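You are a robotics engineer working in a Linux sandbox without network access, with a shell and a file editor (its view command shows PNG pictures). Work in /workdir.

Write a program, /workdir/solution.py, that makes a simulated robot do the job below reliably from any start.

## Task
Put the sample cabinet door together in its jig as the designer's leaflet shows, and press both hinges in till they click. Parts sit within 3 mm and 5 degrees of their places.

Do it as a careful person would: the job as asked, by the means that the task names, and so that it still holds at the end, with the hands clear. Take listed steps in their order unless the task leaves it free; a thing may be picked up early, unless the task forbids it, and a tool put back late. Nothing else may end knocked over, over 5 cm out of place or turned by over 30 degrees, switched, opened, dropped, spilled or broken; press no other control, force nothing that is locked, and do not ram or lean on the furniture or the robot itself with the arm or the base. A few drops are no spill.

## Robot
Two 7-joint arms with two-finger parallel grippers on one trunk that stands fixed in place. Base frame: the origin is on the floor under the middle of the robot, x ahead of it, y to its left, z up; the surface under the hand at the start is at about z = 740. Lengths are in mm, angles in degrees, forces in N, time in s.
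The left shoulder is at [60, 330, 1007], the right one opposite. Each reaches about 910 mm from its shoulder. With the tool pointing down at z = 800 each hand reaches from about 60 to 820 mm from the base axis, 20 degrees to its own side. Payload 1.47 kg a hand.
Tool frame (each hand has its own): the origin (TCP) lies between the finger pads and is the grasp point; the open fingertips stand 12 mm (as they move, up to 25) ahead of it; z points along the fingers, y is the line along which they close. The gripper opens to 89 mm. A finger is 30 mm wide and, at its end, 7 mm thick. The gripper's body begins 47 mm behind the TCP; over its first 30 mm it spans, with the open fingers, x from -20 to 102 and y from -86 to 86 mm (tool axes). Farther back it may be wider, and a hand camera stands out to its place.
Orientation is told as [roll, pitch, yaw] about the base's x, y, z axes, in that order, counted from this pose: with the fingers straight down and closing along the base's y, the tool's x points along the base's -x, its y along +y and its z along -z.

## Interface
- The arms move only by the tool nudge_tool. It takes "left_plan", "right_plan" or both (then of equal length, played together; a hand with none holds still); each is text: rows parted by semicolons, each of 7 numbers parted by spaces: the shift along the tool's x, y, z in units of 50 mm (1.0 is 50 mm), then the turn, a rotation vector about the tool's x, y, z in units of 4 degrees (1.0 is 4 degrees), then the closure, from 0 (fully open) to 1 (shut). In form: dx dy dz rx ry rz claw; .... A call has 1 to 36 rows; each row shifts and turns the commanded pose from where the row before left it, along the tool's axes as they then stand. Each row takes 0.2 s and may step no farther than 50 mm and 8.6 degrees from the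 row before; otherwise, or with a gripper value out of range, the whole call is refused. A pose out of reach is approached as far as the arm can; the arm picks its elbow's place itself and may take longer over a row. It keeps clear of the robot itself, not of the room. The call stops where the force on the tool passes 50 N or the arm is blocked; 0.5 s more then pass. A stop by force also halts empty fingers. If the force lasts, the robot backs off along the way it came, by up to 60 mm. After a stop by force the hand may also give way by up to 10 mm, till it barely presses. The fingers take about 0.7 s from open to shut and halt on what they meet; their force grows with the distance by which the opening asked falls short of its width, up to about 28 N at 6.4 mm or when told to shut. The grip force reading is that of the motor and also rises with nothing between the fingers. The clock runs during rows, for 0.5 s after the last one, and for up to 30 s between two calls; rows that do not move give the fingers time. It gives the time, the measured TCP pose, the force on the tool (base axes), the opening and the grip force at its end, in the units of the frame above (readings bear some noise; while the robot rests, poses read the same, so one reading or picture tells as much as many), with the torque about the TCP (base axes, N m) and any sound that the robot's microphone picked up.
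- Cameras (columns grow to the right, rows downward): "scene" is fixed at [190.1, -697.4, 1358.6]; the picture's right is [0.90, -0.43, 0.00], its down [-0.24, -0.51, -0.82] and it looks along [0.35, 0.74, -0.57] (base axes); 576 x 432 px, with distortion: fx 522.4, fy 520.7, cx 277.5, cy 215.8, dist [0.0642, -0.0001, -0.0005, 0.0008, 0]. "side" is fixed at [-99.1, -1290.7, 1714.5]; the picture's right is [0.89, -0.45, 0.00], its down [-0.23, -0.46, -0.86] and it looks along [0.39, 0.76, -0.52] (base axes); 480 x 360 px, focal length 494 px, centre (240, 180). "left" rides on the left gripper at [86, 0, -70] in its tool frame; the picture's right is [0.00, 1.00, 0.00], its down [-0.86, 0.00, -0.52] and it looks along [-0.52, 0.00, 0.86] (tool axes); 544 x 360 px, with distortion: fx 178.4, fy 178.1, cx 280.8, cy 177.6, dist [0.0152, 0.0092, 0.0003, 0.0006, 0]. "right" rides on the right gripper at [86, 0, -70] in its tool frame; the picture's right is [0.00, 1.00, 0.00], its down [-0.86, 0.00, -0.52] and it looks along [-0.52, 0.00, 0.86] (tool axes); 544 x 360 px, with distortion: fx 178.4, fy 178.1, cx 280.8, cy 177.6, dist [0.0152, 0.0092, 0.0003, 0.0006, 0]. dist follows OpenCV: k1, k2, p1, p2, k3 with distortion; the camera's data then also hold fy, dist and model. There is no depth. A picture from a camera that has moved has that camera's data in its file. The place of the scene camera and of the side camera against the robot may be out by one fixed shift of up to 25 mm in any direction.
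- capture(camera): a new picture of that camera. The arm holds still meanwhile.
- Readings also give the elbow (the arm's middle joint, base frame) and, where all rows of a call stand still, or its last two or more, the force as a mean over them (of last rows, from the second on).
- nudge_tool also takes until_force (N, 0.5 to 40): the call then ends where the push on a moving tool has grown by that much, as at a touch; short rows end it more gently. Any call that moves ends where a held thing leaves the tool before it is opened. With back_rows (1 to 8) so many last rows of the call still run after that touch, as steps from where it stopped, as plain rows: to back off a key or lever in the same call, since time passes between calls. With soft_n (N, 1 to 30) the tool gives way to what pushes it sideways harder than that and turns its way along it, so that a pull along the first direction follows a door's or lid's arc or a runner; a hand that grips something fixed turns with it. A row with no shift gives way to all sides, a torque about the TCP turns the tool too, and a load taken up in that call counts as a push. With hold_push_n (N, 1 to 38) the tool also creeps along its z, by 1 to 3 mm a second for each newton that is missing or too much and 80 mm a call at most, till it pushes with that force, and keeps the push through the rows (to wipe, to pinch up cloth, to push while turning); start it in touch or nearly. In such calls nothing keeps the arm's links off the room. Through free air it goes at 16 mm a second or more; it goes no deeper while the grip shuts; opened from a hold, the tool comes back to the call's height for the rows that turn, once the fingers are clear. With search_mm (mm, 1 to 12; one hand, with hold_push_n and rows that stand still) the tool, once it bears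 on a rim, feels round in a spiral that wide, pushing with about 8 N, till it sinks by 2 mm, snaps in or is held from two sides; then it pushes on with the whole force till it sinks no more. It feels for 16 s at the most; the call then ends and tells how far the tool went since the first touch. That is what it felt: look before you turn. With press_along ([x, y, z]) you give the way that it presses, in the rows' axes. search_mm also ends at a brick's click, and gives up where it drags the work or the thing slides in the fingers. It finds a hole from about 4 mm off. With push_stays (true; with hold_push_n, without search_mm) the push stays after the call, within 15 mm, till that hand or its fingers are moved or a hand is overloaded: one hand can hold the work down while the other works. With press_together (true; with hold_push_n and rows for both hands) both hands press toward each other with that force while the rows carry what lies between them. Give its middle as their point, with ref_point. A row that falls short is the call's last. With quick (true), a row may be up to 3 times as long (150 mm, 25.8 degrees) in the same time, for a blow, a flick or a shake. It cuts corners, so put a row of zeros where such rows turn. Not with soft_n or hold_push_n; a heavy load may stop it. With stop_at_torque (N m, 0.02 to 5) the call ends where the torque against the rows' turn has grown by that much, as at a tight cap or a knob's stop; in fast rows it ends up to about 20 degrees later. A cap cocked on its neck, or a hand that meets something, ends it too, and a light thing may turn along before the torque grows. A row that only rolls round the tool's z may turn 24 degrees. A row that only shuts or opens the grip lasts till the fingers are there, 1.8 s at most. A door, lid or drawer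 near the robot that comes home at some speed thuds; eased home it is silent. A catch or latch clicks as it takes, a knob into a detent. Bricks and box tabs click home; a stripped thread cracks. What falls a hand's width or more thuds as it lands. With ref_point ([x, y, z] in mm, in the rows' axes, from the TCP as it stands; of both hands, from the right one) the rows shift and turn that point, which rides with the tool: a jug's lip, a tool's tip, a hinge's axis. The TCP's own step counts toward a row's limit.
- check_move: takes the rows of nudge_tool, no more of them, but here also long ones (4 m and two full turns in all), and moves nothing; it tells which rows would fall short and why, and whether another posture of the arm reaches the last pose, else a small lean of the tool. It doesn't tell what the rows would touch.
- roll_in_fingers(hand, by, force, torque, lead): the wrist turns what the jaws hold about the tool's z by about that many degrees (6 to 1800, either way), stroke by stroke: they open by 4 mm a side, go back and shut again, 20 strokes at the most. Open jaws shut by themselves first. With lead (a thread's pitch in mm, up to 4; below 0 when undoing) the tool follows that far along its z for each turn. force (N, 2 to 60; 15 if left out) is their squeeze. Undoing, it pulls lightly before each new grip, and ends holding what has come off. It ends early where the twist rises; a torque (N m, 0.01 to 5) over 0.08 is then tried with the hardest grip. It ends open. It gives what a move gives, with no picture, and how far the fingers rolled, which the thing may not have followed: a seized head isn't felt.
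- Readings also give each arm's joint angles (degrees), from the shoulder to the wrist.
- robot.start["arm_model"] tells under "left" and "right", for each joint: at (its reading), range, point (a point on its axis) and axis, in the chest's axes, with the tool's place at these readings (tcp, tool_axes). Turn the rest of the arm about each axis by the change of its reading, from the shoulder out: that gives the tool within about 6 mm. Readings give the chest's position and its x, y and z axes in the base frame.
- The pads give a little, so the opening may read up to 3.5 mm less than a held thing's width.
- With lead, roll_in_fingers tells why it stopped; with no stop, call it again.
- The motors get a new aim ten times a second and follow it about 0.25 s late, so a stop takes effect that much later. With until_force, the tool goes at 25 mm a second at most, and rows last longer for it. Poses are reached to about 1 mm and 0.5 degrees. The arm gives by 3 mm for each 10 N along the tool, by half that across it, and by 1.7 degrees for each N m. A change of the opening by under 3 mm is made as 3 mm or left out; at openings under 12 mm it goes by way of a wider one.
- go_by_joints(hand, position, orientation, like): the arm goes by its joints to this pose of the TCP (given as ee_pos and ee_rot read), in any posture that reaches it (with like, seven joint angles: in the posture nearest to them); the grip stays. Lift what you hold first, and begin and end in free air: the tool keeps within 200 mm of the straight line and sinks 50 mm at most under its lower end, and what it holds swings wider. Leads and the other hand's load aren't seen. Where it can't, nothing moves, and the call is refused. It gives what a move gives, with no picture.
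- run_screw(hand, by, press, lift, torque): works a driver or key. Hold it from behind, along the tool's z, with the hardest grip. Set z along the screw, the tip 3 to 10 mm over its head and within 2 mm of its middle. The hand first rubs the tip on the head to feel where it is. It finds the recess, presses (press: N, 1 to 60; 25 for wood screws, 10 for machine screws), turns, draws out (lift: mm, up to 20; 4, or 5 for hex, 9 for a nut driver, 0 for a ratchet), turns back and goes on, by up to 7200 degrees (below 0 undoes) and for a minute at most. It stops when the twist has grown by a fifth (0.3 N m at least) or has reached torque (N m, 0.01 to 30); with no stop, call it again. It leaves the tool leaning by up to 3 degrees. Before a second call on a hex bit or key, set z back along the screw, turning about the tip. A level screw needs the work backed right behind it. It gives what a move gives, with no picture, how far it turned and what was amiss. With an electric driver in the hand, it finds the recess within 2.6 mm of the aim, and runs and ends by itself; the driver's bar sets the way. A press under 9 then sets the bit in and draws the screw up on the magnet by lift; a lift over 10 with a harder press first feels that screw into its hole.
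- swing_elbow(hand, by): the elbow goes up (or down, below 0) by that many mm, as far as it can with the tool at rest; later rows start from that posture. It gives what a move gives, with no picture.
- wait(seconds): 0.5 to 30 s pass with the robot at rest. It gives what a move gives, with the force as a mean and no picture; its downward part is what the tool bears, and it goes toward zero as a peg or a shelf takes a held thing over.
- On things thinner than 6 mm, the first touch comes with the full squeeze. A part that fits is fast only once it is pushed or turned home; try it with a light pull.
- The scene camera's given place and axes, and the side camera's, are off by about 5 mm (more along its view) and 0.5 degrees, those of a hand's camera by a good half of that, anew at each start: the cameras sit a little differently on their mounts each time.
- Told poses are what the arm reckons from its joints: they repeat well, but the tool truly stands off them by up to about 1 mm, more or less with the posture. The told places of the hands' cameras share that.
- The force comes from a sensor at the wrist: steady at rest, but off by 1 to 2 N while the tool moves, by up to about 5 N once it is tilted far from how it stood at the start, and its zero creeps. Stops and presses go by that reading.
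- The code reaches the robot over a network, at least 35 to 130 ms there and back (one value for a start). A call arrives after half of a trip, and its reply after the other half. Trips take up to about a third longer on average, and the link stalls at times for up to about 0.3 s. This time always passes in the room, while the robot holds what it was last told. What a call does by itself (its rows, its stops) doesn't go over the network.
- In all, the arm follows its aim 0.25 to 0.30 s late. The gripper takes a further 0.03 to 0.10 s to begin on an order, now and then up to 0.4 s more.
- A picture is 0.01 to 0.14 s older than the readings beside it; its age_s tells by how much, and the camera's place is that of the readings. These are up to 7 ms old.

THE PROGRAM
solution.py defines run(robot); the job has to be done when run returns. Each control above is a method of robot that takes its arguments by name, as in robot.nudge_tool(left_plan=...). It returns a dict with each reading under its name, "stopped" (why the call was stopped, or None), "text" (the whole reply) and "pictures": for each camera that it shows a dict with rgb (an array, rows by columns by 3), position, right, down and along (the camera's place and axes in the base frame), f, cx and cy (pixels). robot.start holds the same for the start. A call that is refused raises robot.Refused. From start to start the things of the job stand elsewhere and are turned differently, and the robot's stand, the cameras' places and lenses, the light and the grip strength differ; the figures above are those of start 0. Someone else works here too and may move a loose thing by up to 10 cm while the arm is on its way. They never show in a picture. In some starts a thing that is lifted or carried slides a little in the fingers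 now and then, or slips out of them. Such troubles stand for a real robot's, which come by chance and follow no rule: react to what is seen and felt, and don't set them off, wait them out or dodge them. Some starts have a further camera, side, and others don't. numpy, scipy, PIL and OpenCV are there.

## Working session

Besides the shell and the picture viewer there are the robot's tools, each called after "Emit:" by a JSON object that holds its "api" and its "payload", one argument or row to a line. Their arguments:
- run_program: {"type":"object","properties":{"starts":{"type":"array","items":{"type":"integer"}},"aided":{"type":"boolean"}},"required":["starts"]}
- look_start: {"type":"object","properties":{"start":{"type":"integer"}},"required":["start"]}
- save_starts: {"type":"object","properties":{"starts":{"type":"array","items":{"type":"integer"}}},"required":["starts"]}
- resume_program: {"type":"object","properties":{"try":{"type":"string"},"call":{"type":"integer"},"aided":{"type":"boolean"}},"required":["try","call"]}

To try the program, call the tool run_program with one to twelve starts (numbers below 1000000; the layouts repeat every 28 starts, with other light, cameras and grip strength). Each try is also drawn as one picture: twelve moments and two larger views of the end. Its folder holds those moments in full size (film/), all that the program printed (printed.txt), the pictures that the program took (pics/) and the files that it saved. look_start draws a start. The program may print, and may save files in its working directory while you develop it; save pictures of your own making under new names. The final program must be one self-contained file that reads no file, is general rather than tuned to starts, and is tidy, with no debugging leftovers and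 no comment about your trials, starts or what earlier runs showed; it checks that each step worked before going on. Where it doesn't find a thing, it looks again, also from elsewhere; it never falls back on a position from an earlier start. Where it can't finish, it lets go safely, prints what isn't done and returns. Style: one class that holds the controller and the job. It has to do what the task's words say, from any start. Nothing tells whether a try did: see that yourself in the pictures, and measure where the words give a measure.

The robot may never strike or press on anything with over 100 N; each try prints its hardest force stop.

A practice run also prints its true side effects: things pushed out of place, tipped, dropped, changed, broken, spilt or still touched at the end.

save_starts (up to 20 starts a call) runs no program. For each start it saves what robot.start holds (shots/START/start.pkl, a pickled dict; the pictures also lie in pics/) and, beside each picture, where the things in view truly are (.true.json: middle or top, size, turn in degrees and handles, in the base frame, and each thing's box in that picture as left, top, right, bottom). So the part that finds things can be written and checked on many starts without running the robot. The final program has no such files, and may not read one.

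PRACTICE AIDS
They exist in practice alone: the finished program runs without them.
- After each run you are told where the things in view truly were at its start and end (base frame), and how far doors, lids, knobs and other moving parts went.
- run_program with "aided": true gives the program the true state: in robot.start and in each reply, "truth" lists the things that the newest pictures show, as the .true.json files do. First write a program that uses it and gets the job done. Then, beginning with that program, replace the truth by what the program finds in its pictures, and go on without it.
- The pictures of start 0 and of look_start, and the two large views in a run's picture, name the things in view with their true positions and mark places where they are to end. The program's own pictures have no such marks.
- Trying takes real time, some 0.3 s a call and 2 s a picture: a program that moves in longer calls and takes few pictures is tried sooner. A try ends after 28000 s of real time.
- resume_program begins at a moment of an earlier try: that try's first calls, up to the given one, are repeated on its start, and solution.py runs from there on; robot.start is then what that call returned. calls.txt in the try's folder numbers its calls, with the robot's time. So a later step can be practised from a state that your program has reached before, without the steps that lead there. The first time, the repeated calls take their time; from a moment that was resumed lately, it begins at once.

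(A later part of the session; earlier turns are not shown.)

View /workdir/v/s0_scene.png

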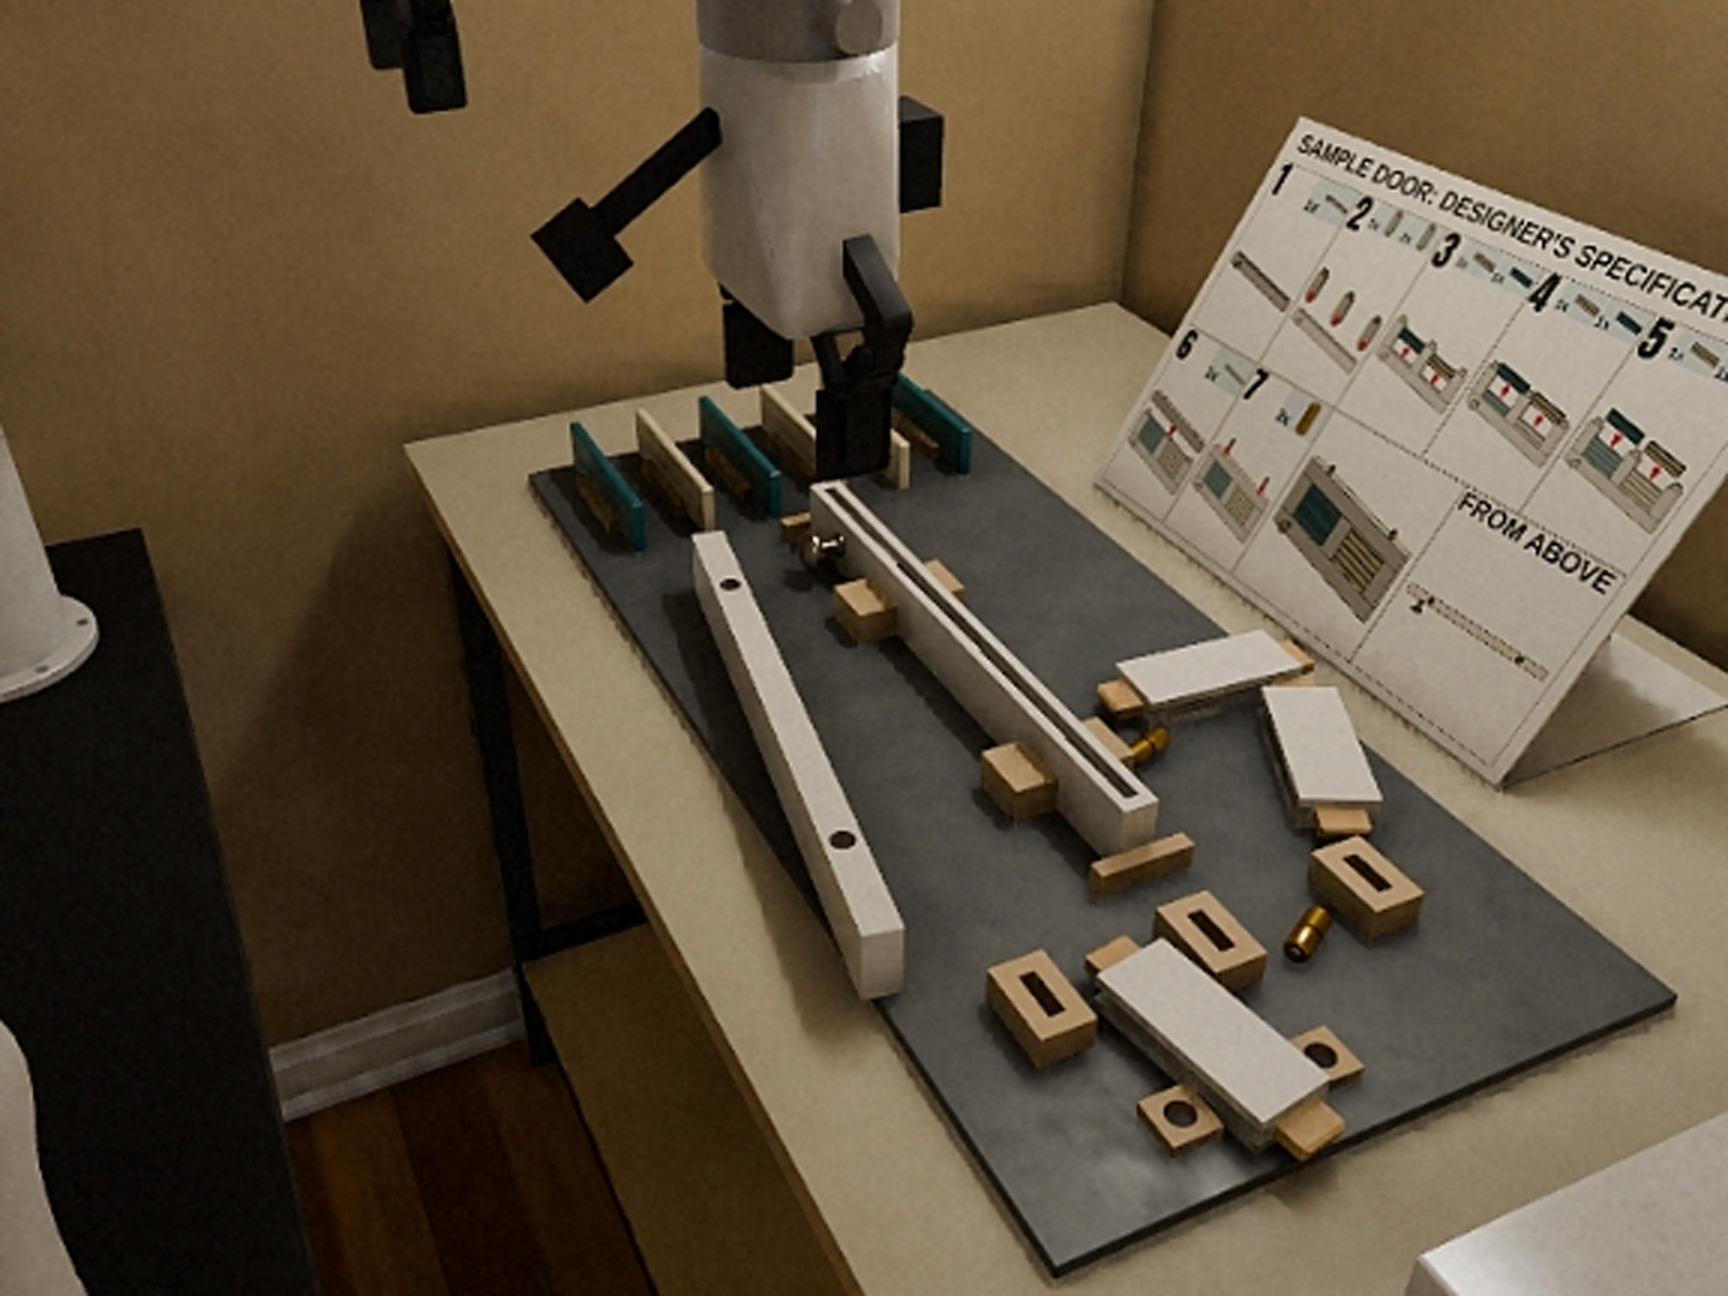

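View /workdir/v/s0_right.png

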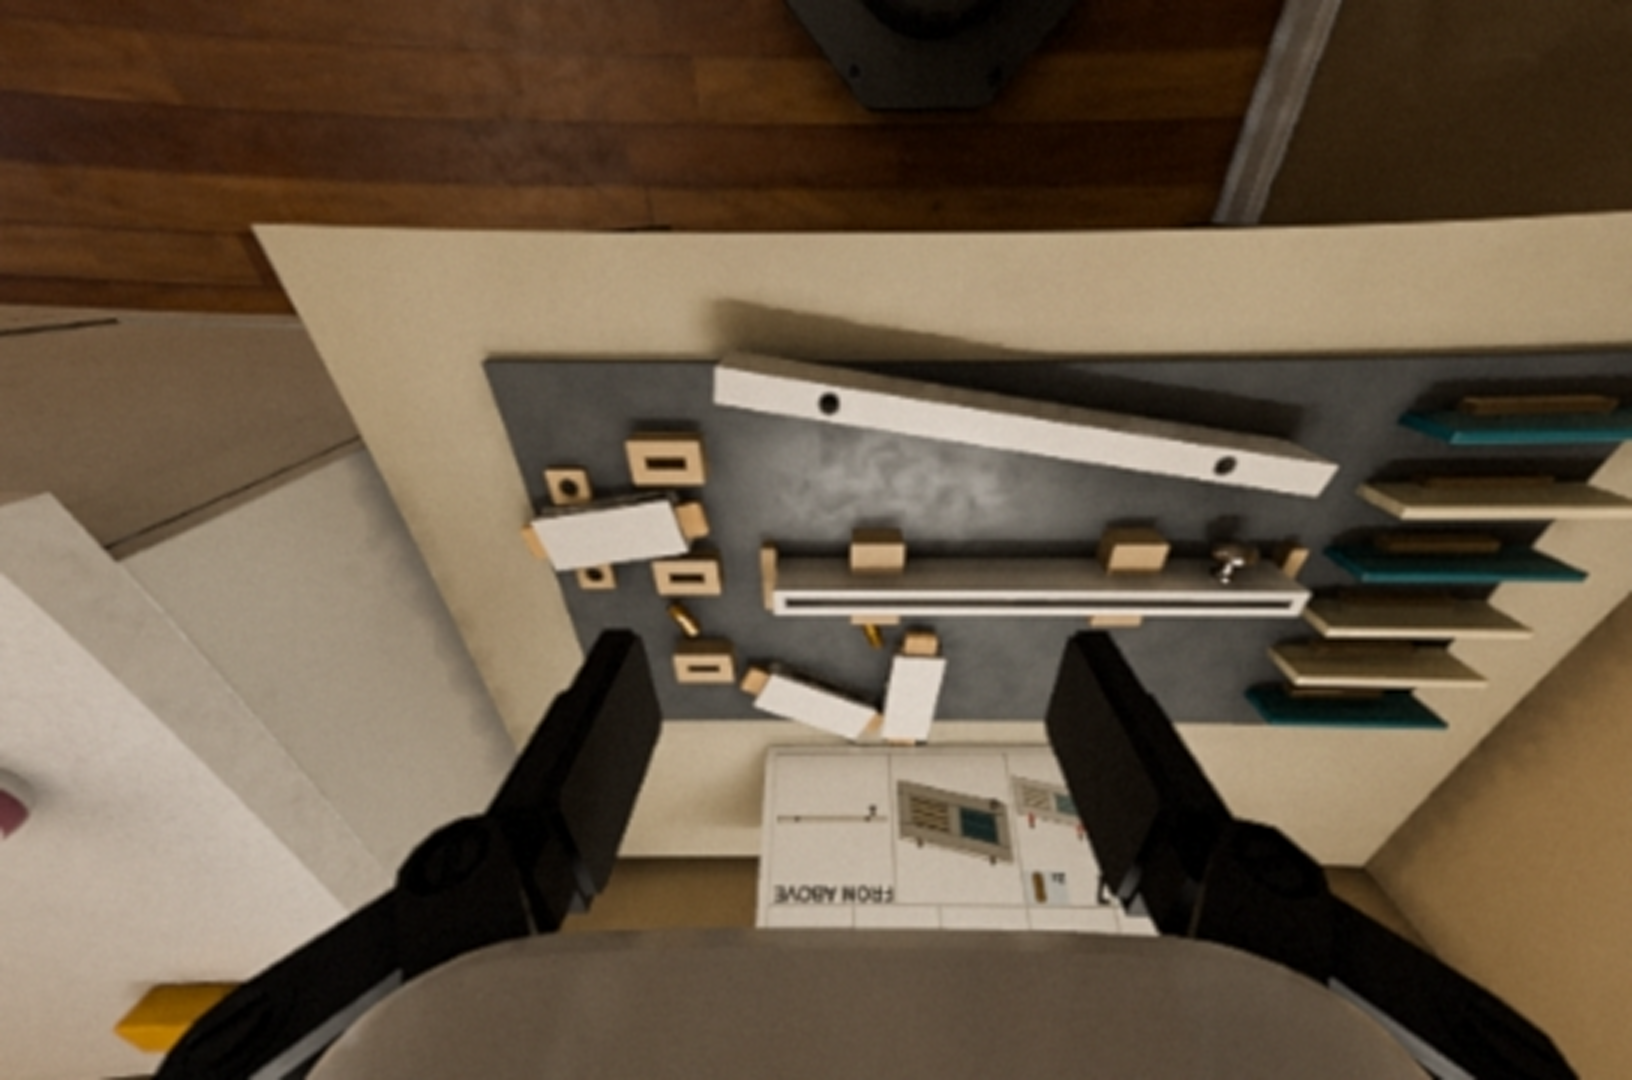

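```bash
cd /workdir; python3 -c "
import cv2, numpy as np
for k in range(0,28,6):
    ims=[]
    for s in range(k,k+6):
        if s<28:
            im=cv2.imread(f'shots/{s}/pics/000_scene.png')
            im=cv2.resize(im,(640,480))
            cv2.putText(im,str(s),(5,25),0,0.9,(0,255,255),2)
        else: im=np.zeros((480,640,3),np.uint8)
        ims.append(im)
    cv2.imwrite(f'v/m{k}.png',np.vstack([np.hstack(ims[:3]),np.hstack(ims[3:])]))
"
python3 -c "
import json,pickle,glob
for s in range(28):
    th={}
    d=pickle.load(open(f'shots/{s}/start.pkl','rb'))
    print('== start',s,list(d['pictures']), d['left_ee_pos'], d['right_ee_pos'], d['left_ee_rot'], d['right_ee_rot'], d['chest position'], [ (c,p['rgb'].shape,p['f']) for c,p in d['pictures'].items()])
    for f in glob.glob(f'shots/{s}/pics/*.true.json'):
        for t in json.load(open(f))['things']:
            th[(t['name'],tuple(t['centre']))]=t
    if s<6:
      for k in sorted(th):
        t=th[k]; print('  ',t['name'],t['centre'],t['size'],t['yaw'],t['tilt'],t.get('handles',''))
"
```

```text
== start 0 ['scene', 'right', 'left', 'side'] [378.5, 266.4, 1099.3] [445.9, -124.0, 1043.5] [0.0, 0.0, 0.0] [0.0, 0.0, -0.1] [0.2, 0.1, 1006.9] [('scene', (432, 576, 3), 522.4), ('right', (360, 544, 3), 178.4), ('left', (360, 544, 3), 178.4), ('side', (360, 480, 3), 494.5)]
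   barrel hinge [662.0, -266.0, 756.0] [14.0, 14.0, 32.0] 55.0 90 
   barrel hinge [677.0, -102.0, 756.0] [14.0, 14.0, 32.0] -145.0 90 
   beadboard slat [485.0, 330.0, 769.0] [146.0, 8.0, 40.0] -90.0 0 
   beadboard slat [539.0, 330.0, 769.0] [146.0, 8.0, 40.0] -90.0 0 
   beadboard slat [593.0, 330.0, 769.0] [146.0, 8.0, 40.0] -90.0 0 
   beadboard slat [647.0, 330.0, 769.0] [146.0, 8.0, 40.0] -90.0 0 
   beadboard slat [701.0, 330.0, 769.0] [146.0, 8.0, 40.0] -90.0 0 
   beadboard slat [755.0, 330.0, 769.0] [146.0, 8.0, 40.0] -90.0 0 
   door kit board [625.0, 20.0, 756.0] [780.0, 360.0, 33.0] -90.0 0 
   end rail [570.0, -304.0, 760.0] [45.0, 22.0, 143.0] -171.0 90 
   end rail [760.0, -153.0, 760.0] [45.0, 22.0, 143.0] 153.0 90 
   hinge stile [480.0, -7.0, 771.0] [400.0, 22.0, 45.0] -99.0 0 
   knob stile [600.0, 20.0, 771.0] [400.0, 52.0, 45.0] -90.0 0 [[581.0, 170.0, 771.0]]
   middle rail [749.0, -63.0, 760.0] [45.0, 22.0, 143.0] 85.0 90 
== start 1 ['scene', 'right', 'left', 'side'] [449.0, 289.5, 1039.8] [435.4, -156.9, 1026.5] [0.0, -0.1, -0.1] [0.1, 0.0, -0.1] [-0.2, 0.1, 1007.0] [('scene', (432, 576, 3), 469.6), ('right', (360, 544, 3), 178.4), ('left', (360, 544, 3), 178.4), ('side', (360, 480, 3), 494.5)]
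   barrel hinge [452.0, -196.0, 756.0] [14.0, 14.0, 32.0] 154.0 90 
   barrel hinge [670.0, -145.0, 756.0] [14.0, 14.0, 32.0] 133.0 90 
   beadboard slat [485.0, 330.0, 769.0] [146.0, 8.0, 40.0] -90.0 0 
   beadboard slat [539.0, 330.0, 769.0] [146.0, 8.0, 40.0] -90.0 0 
   beadboard slat [593.0, 330.0, 769.0] [146.0, 8.0, 40.0] -90.0 0 
   beadboard slat [647.0, 330.0, 769.0] [146.0, 8.0, 40.0] -90.0 0 
   beadboard slat [701.0, 330.0, 769.0] [146.0, 8.0, 40.0] -90.0 0 
   beadboard slat [755.0, 330.0, 769.0] [146.0, 8.0, 40.0] -90.0 0 
   door kit board [625.0, 20.0, 756.0] [780.0, 360.0, 33.0] -90.0 0 
   end rail [478.0, -377.0, 759.0] [45.0, 22.0, 143.0] 55.0 95 
   end rail [487.0, -189.0, 771.0] [45.0, 22.0, 143.0] -119.0 90 
   hinge stile [539.0, 32.0, 771.0] [400.0, 22.0, 45.0] 89.0 0 
   knob stile [600.0, 20.0, 771.0] [400.0, 52.0, 45.0] -90.0 0 [[581.0, 170.0, 771.0]]
   middle rail [745.0, -18.0, 760.0] [45.0, 22.0, 143.0] 132.0 90 
== start 2 ['scene', 'right', 'left', 'side'] [388.3, 252.0, 1055.8] [452.8, -94.7, 1050.0] [0.0, -0.1, -0.1] [0.0, 0.0, 0.0] [-0.0, -0.0, 1006.9] [('scene', (432, 576, 3), 587.3), ('right', (360, 544, 3), 178.4), ('left', (360, 544, 3), 178.4), ('side', (360, 480, 3), 494.5)]
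   barrel hinge [481.0, -306.0, 756.0] [14.0, 14.0, 32.0] 175.0 90 
   barrel hinge [747.0, -343.0, 756.0] [14.0, 14.0, 32.0] 129.0 90 
   beadboard slat [485.0, 280.0, 769.0] [146.0, 8.0, 40.0] -90.0 0 
   beadboard slat [539.0, 280.0, 769.0] [146.0, 8.0, 40.0] -90.0 0 
   beadboard slat [593.0, 280.0, 769.0] [146.0, 8.0, 40.0] -90.0 0 
   beadboard slat [647.0, 280.0, 769.0] [146.0, 8.0, 40.0] -90.0 0 
   beadboard slat [701.0, 280.0, 769.0] [146.0, 8.0, 40.0] -90.0 0 
   beadboard slat [755.0, 280.0, 769.0] [146.0, 8.0, 40.0] -90.0 0 
   door kit board [625.0, -30.0, 756.0] [780.0, 360.0, 33.0] -90.0 0 
   end rail [646.0, -187.0, 791.0] [45.0, 22.0, 143.0] -129.0 64 
   end rail [753.0, -121.0, 760.0] [45.0, 22.0, 143.0] 154.0 90 
   hinge stile [495.0, -30.0, 771.0] [400.0, 22.0, 45.0] -89.0 0 
   knob stile [600.0, -30.0, 771.0] [400.0, 52.0, 45.0] -90.0 0 [[581.0, 120.0, 771.0]]
   middle rail [510.0, -300.0, 780.0] [45.0, 22.0, 143.0] -95.0 90 
== start 3 ['scene', 'right', 'left', 'side'] [423.6, 186.2, 1041.8] [451.7, -101.8, 1010.3] [0.0, 0.0, -0.1] [0.0, 0.0, 0.1] [0.1, -0.0, 1006.8] [('scene', (432, 576, 3), 409.6), ('right', (360, 544, 3), 178.4), ('left', (360, 544, 3), 178.4), ('side', (360, 480, 3), 494.5)]
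   barrel hinge [538.0, -458.0, 747.0] [14.0, 14.0, 32.0] 55.0 90 
   barrel hinge [724.0, -381.0, 756.0] [14.0, 14.0, 32.0] 128.0 90 
   beadboard slat [485.0, 280.0, 769.0] [146.0, 8.0, 40.0] -90.0 0 
   beadboard slat [539.0, 280.0, 769.0] [146.0, 8.0, 40.0] -90.0 0 
   beadboard slat [593.0, 280.0, 769.0] [146.0, 8.0, 40.0] -90.0 0 
   beadboard slat [647.0, 280.0, 769.0] [146.0, 8.0, 40.0] -90.0 0 
   beadboard slat [701.0, 280.0, 769.0] [146.0, 8.0, 40.0] -90.0 0 
   beadboard slat [755.0, 280.0, 769.0] [146.0, 8.0, 40.0] -90.0 0 
   door kit board [625.0, -30.0, 756.0] [780.0, 360.0, 33.0] -90.0 0 
   end rail [798.0, -82.0, 760.0] [45.0, 22.0, 143.0] -5.0 90 
   end rail [801.0, -250.0, 760.0] [45.0, 22.0, 143.0] 17.0 90 
   hinge stile [495.0, -30.0, 771.0] [400.0, 22.0, 45.0] -89.0 0 
   knob stile [600.0, -30.0, 771.0] [400.0, 52.0, 45.0] -90.0 0 [[581.0, 120.0, 771.0]]
   middle rail [559.0, -300.0, 760.0] [45.0, 22.0, 143.0] 18.0 90 
== start 4 ['scene', 'right', 'left', 'side'] [349.0, 177.4, 1102.8] [387.3, -59.2, 1065.5] [0.1, 0.0, 0.0] [0.0, 0.0, 0.0] [-0.1, -0.0, 1006.9] [('scene', (432, 576, 3), 578.6), ('right', (360, 544, 3), 178.4), ('left', (360, 544, 3), 178.4), ('side', (360, 480, 3), 385.9)]
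   barrel hinge [408.0, -381.0, 747.0] [14.0, 14.0, 32.0] 178.0 90 
   barrel hinge [599.0, -40.0, 756.0] [14.0, 14.0, 32.0] -73.0 90 
   beadboard slat [385.0, 330.0, 769.0] [146.0, 8.0, 40.0] -90.0 0 
   beadboard slat [439.0, 330.0, 769.0] [146.0, 8.0, 40.0] -90.0 0 
   beadboard slat [493.0, 330.0, 769.0] [146.0, 8.0, 40.0] -90.0 0 
   beadboard slat [547.0, 330.0, 769.0] [146.0, 8.0, 40.0] -90.0 0 
   beadboard slat [601.0, 330.0, 769.0] [146.0, 8.0, 40.0] -90.0 0 
   beadboard slat [655.0, 330.0, 769.0] [146.0, 8.0, 40.0] -90.0 0 
   door kit board [525.0, 20.0, 756.0] [780.0, 360.0, 33.0] -90.0 0 
   end rail [652.0, -324.0, 760.0] [45.0, 22.0, 143.0] 75.0 90 
   end rail [686.0, -243.0, 760.0] [45.0, 22.0, 143.0] -144.0 90 
   hinge stile [395.0, 20.0, 771.0] [400.0, 22.0, 45.0] -89.0 0 
   knob stile [500.0, 20.0, 771.0] [400.0, 52.0, 45.0] -90.0 0 [[481.0, 170.0, 771.0]]
   middle rail [679.0, -41.0, 760.0] [45.0, 22.0, 143.0] 118.0 90 
== start 5 ['scene', 'right', 'left', 'side'] [382.2, 262.5, 1092.4] [386.9, -61.9, 1063.8] [0.2, 0.1, 0.1] [0.0, 0.0, 0.0] [-0.1, -0.0, 1007.0] [('scene', (432, 576, 3), 528.3), ('right', (360, 544, 3), 178.4), ('left', (360, 544, 3), 178.4), ('side', (360, 480, 3), 365.3)]
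   barrel hinge [554.0, -368.0, 756.0] [14.0, 14.0, 32.0] 21.0 90 
   barrel hinge [676.0, -361.0, 756.0] [14.0, 14.0, 32.0] 173.0 90 
   beadboard slat [435.0, 330.0, 769.0] [146.0, 8.0, 40.0] -90.0 0 
   beadboard slat [489.0, 330.0, 769.0] [146.0, 8.0, 40.0] -90.0 0 
   beadboard slat [543.0, 330.0, 769.0] [146.0, 8.0, 40.0] -90.0 0 
   beadboard slat [597.0, 330.0, 769.0] [146.0, 8.0, 40.0] -90.0 0 
   beadboard slat [651.0, 330.0, 769.0] [146.0, 8.0, 40.0] -90.0 0 
   beadboard slat [705.0, 330.0, 769.0] [146.0, 8.0, 40.0] -90.0 0 
   door kit board [575.0, 20.0, 756.0] [780.0, 360.0, 33.0] -90.0 0 
   end rail [380.0, -183.0, 757.0] [45.0, 22.0, 143.0] 160.0 87 
   end rail [710.0, -293.0, 760.0] [45.0, 22.0, 143.0] 12.0 90 
   hinge stile [445.0, 20.0, 771.0] [400.0, 22.0, 45.0] -89.0 0 
   knob stile [550.0, 20.0, 771.0] [400.0, 52.0, 45.0] -90.0 0 [[531.0, 170.0, 771.0]]
   middle rail [743.0, -49.0, 760.0] [45.0, 22.0, 143.0] 172.0 90 
== start 6 ['scene', 'right', 'left', 'side'] [385.6, 256.1, 1057.9] [453.0, -94.3, 1009.9] [0.0, 0.0, 0.0] [0.1, -0.1, -0.1] [-0.0, -0.1, 1006.9] [('scene', (432, 576, 3), 587.3), ('right', (360, 544, 3), 178.4), ('left', (360, 544, 3), 178.4), ('side', (360, 480, 3), 407.5)]
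== start 7 ['scene', 'right', 'left', 'side'] [413.5, 338.2, 1039.3] [447.5, -118.4, 1055.4] [0.0, 0.0, 0.0] [0.0, 0.0, 0.0] [-0.1, 0.1, 1007.0] [('scene', (432, 576, 3), 587.3), ('right', (360, 544, 3), 178.4), ('left', (360, 544, 3), 178.4), ('side', (360, 480, 3), 331.3)]
== start 8 ['scene', 'right', 'left', 'side'] [384.1, 258.2, 1061.5] [388.2, -52.0, 1088.6] [0.0, 0.0, 0.0] [0.0, 0.0, -0.1] [0.0, 0.1, 1007.0] [('scene', (432, 576, 3), 411.9), ('right', (360, 544, 3), 178.4), ('left', (360, 544, 3), 178.4), ('side', (360, 480, 3), 494.5)]
== start 9 ['scene', 'right', 'left', 'side'] [421.2, 192.0, 1016.5] [369.9, -129.7, 1088.0] [0.0, 0.0, 0.0] [0.0, 0.0, -0.1] [0.0, 0.1, 1007.0] [('scene', (432, 576, 3), 487.4), ('right', (360, 544, 3), 178.4), ('left', (360, 544, 3), 178.4), ('side', (360, 480, 3), 494.5)]
== start 10 ['scene', 'right', 'left', 'side'] [555.0, 369.3, 1012.9] [442.9, -134.9, 1035.2] [0.0, 0.1, 0.0] [0.0, 0.0, 0.0] [-0.0, 0.0, 1007.0] [('scene', (432, 576, 3), 544.3), ('right', (360, 544, 3), 178.4), ('left', (360, 544, 3), 178.4), ('side', (360, 480, 3), 494.5)]
== start 11 ['scene', 'right', 'left', 'side'] [413.8, 207.2, 1039.4] [443.9, -131.7, 1046.7] [0.0, 0.0, -0.1] [0.1, 0.0, -0.1] [0.0, 0.0, 1006.9] [('scene', (432, 576, 3), 424.1), ('right', (360, 544, 3), 178.4), ('left', (360, 544, 3), 178.4), ('side', (360, 480, 3), 494.5)]
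== start 12 ['scene', 'right', 'left', 'side'] [405.6, 296.0, 1027.1] [384.7, -73.6, 1096.2] [0.0, 0.0, 0.0] [0.0, 0.0, 0.0] [-0.0, -0.0, 1007.1] [('scene', (432, 576, 3), 414.0), ('right', (360, 544, 3), 178.4), ('left', (360, 544, 3), 178.4), ('side', (360, 480, 3), 494.5)]
== start 13 ['scene', 'right', 'left', 'side'] [370.6, 278.4, 1087.7] [453.4, -93.0, 1006.3] [0.0, -0.2, 0.0] [0.0, 0.0, -0.1] [-0.0, 0.1, 1006.8] [('scene', (432, 576, 3), 587.3), ('right', (360, 544, 3), 178.4), ('left', (360, 544, 3), 178.4), ('side', (360, 480, 3), 385.5)]
== start 14 ['scene', 'right', 'left', 'side'] [401.6, 230.0, 1088.4] [382.8, -83.1, 1077.9] [0.1, -0.1, 0.0] [0.0, 0.0, -0.1] [-0.0, -0.1, 1006.9] [('scene', (432, 576, 3), 486.6), ('right', (360, 544, 3), 178.4), ('left', (360, 544, 3), 178.4), ('side', (360, 480, 3), 494.5)]
== start 15 ['scene', 'right', 'left', 'side'] [446.8, 478.1, 1029.6] [388.3, -51.5, 1074.5] [0.0, 0.0, 0.0] [0.0, 0.0, 0.0] [0.1, 0.2, 1007.1] [('scene', (432, 576, 3), 492.4), ('right', (360, 544, 3), 178.4), ('left', (360, 544, 3), 178.4), ('side', (360, 480, 3), 349.0)]
== start 16 ['scene', 'right', 'left', 'side'] [424.0, 184.9, 1018.3] [450.9, -104.5, 1007.5] [0.0, 0.0, 0.0] [0.0, 0.0, -0.1] [-0.1, 0.0, 1007.0] [('scene', (432, 576, 3), 587.3), ('right', (360, 544, 3), 178.4), ('left', (360, 544, 3), 178.4), ('side', (360, 480, 3), 494.5)]
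== start 17 ['scene', 'right', 'left', 'side'] [354.7, 165.4, 1092.2] [440.7, -143.1, 1018.6] [-0.1, -0.1, -0.2] [-0.1, -0.1, 0.0] [-0.0, -0.1, 1007.2] [('scene', (432, 576, 3), 464.5), ('right', (360, 544, 3), 178.4), ('left', (360, 544, 3), 178.4), ('side', (360, 480, 3), 494.5)]
== start 18 ['scene', 'right', 'left', 'side'] [434.2, 311.3, 1010.4] [389.2, -41.3, 1066.9] [0.0, 0.0, 0.0] [0.0, 0.0, 0.0] [0.1, -0.2, 1007.0] [('scene', (432, 576, 3), 587.3), ('right', (360, 544, 3), 178.4), ('left', (360, 544, 3), 178.4), ('side', (360, 480, 3), 364.4)]
== start 19 ['scene', 'right', 'left', 'side'] [384.8, 257.1, 1057.8] [383.8, -77.7, 1079.3] [0.0, 0.1, -0.1] [0.0, 0.0, 0.0] [-0.1, -0.0, 1007.0] [('scene', (432, 576, 3), 413.1), ('right', (360, 544, 3), 178.4), ('left', (360, 544, 3), 178.4), ('side', (360, 480, 3), 489.9)]
== start 20 ['scene', 'right', 'left', 'side'] [388.9, 250.1, 1081.6] [458.8, -60.5, 1041.2] [0.0, 0.0, 0.0] [0.1, 0.1, -0.2] [0.1, 0.1, 1006.9] [('scene', (432, 576, 3), 429.2), ('right', (360, 544, 3), 178.4), ('left', (360, 544, 3), 178.4), ('side', (360, 480, 3), 445.0)]
== start 21 ['scene', 'right', 'left', 'side'] [364.3, 285.5, 1105.2] [460.8, -48.0, 1014.1] [0.0, -0.1, -0.2] [0.0, 0.0, -0.1] [-0.1, -0.1, 1007.1] [('scene', (432, 576, 3), 587.3), ('right', (360, 544, 3), 178.4), ('left', (360, 544, 3), 178.4), ('side', (360, 480, 3), 357.3)]
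== start 22 ['scene', 'right', 'left', 'side'] [399.6, 233.5, 1069.2] [423.4, -186.4, 1060.9] [0.0, 0.0, 0.0] [-0.2, 0.0, -0.1] [0.2, -0.1, 1006.9] [('scene', (432, 576, 3), 556.2), ('right', (360, 544, 3), 178.4), ('left', (360, 544, 3), 178.4), ('side', (360, 480, 3), 329.6)]
== start 23 ['scene', 'right', 'left', 'side'] [353.5, 298.5, 1111.0] [386.7, -62.2, 1096.0] [0.0, 0.0, 0.0] [0.0, 0.0, 0.0] [0.0, -0.1, 1006.9] [('scene', (432, 576, 3), 414.7), ('right', (360, 544, 3), 178.4), ('left', (360, 544, 3), 178.4), ('side', (360, 480, 3), 494.5)]
== start 24 ['scene', 'right', 'left', 'side'] [377.1, 268.8, 1090.8] [443.4, -132.5, 1042.8] [0.1, 0.1, 0.1] [0.0, 0.0, 0.0] [-0.0, -0.1, 1006.9] [('scene', (432, 576, 3), 401.9), ('right', (360, 544, 3), 178.4), ('left', (360, 544, 3), 178.4), ('side', (360, 480, 3), 494.5)]
== start 25 ['scene', 'right', 'left', 'side'] [423.8, 185.9, 1073.4] [376.8, -106.3, 1105.0] [0.0, 0.0, 0.0] [0.0, 0.0, 0.0] [-0.2, 0.1, 1006.8] [('scene', (432, 576, 3), 461.3), ('right', (360, 544, 3), 178.4), ('left', (360, 544, 3), 178.4), ('side', (360, 480, 3), 494.5)]
== start 26 ['scene', 'right', 'left', 'side'] [393.3, 244.2, 1099.7] [370.3, -127.8, 1098.8] [0.1, 0.0, 0.0] [0.0, 0.0, -0.1] [0.1, -0.0, 1007.0] [('scene', (432, 576, 3), 587.3), ('right', (360, 544, 3), 178.4), ('left', (360, 544, 3), 178.4), ('side', (360, 480, 3), 494.5)]
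== start 27 ['scene', 'right', 'left', 'side'] [401.3, 229.5, 1069.1] [435.3, -157.4, 1066.1] [0.0, 0.1, -0.1] [0.0, -0.3, 0.1] [-0.1, 0.0, 1007.2] [('scene', (432, 576, 3), 587.3), ('right', (360, 544, 3), 178.4), ('left', (360, 544, 3), 178.4), ('side', (360, 480, 3), 494.5)]
```

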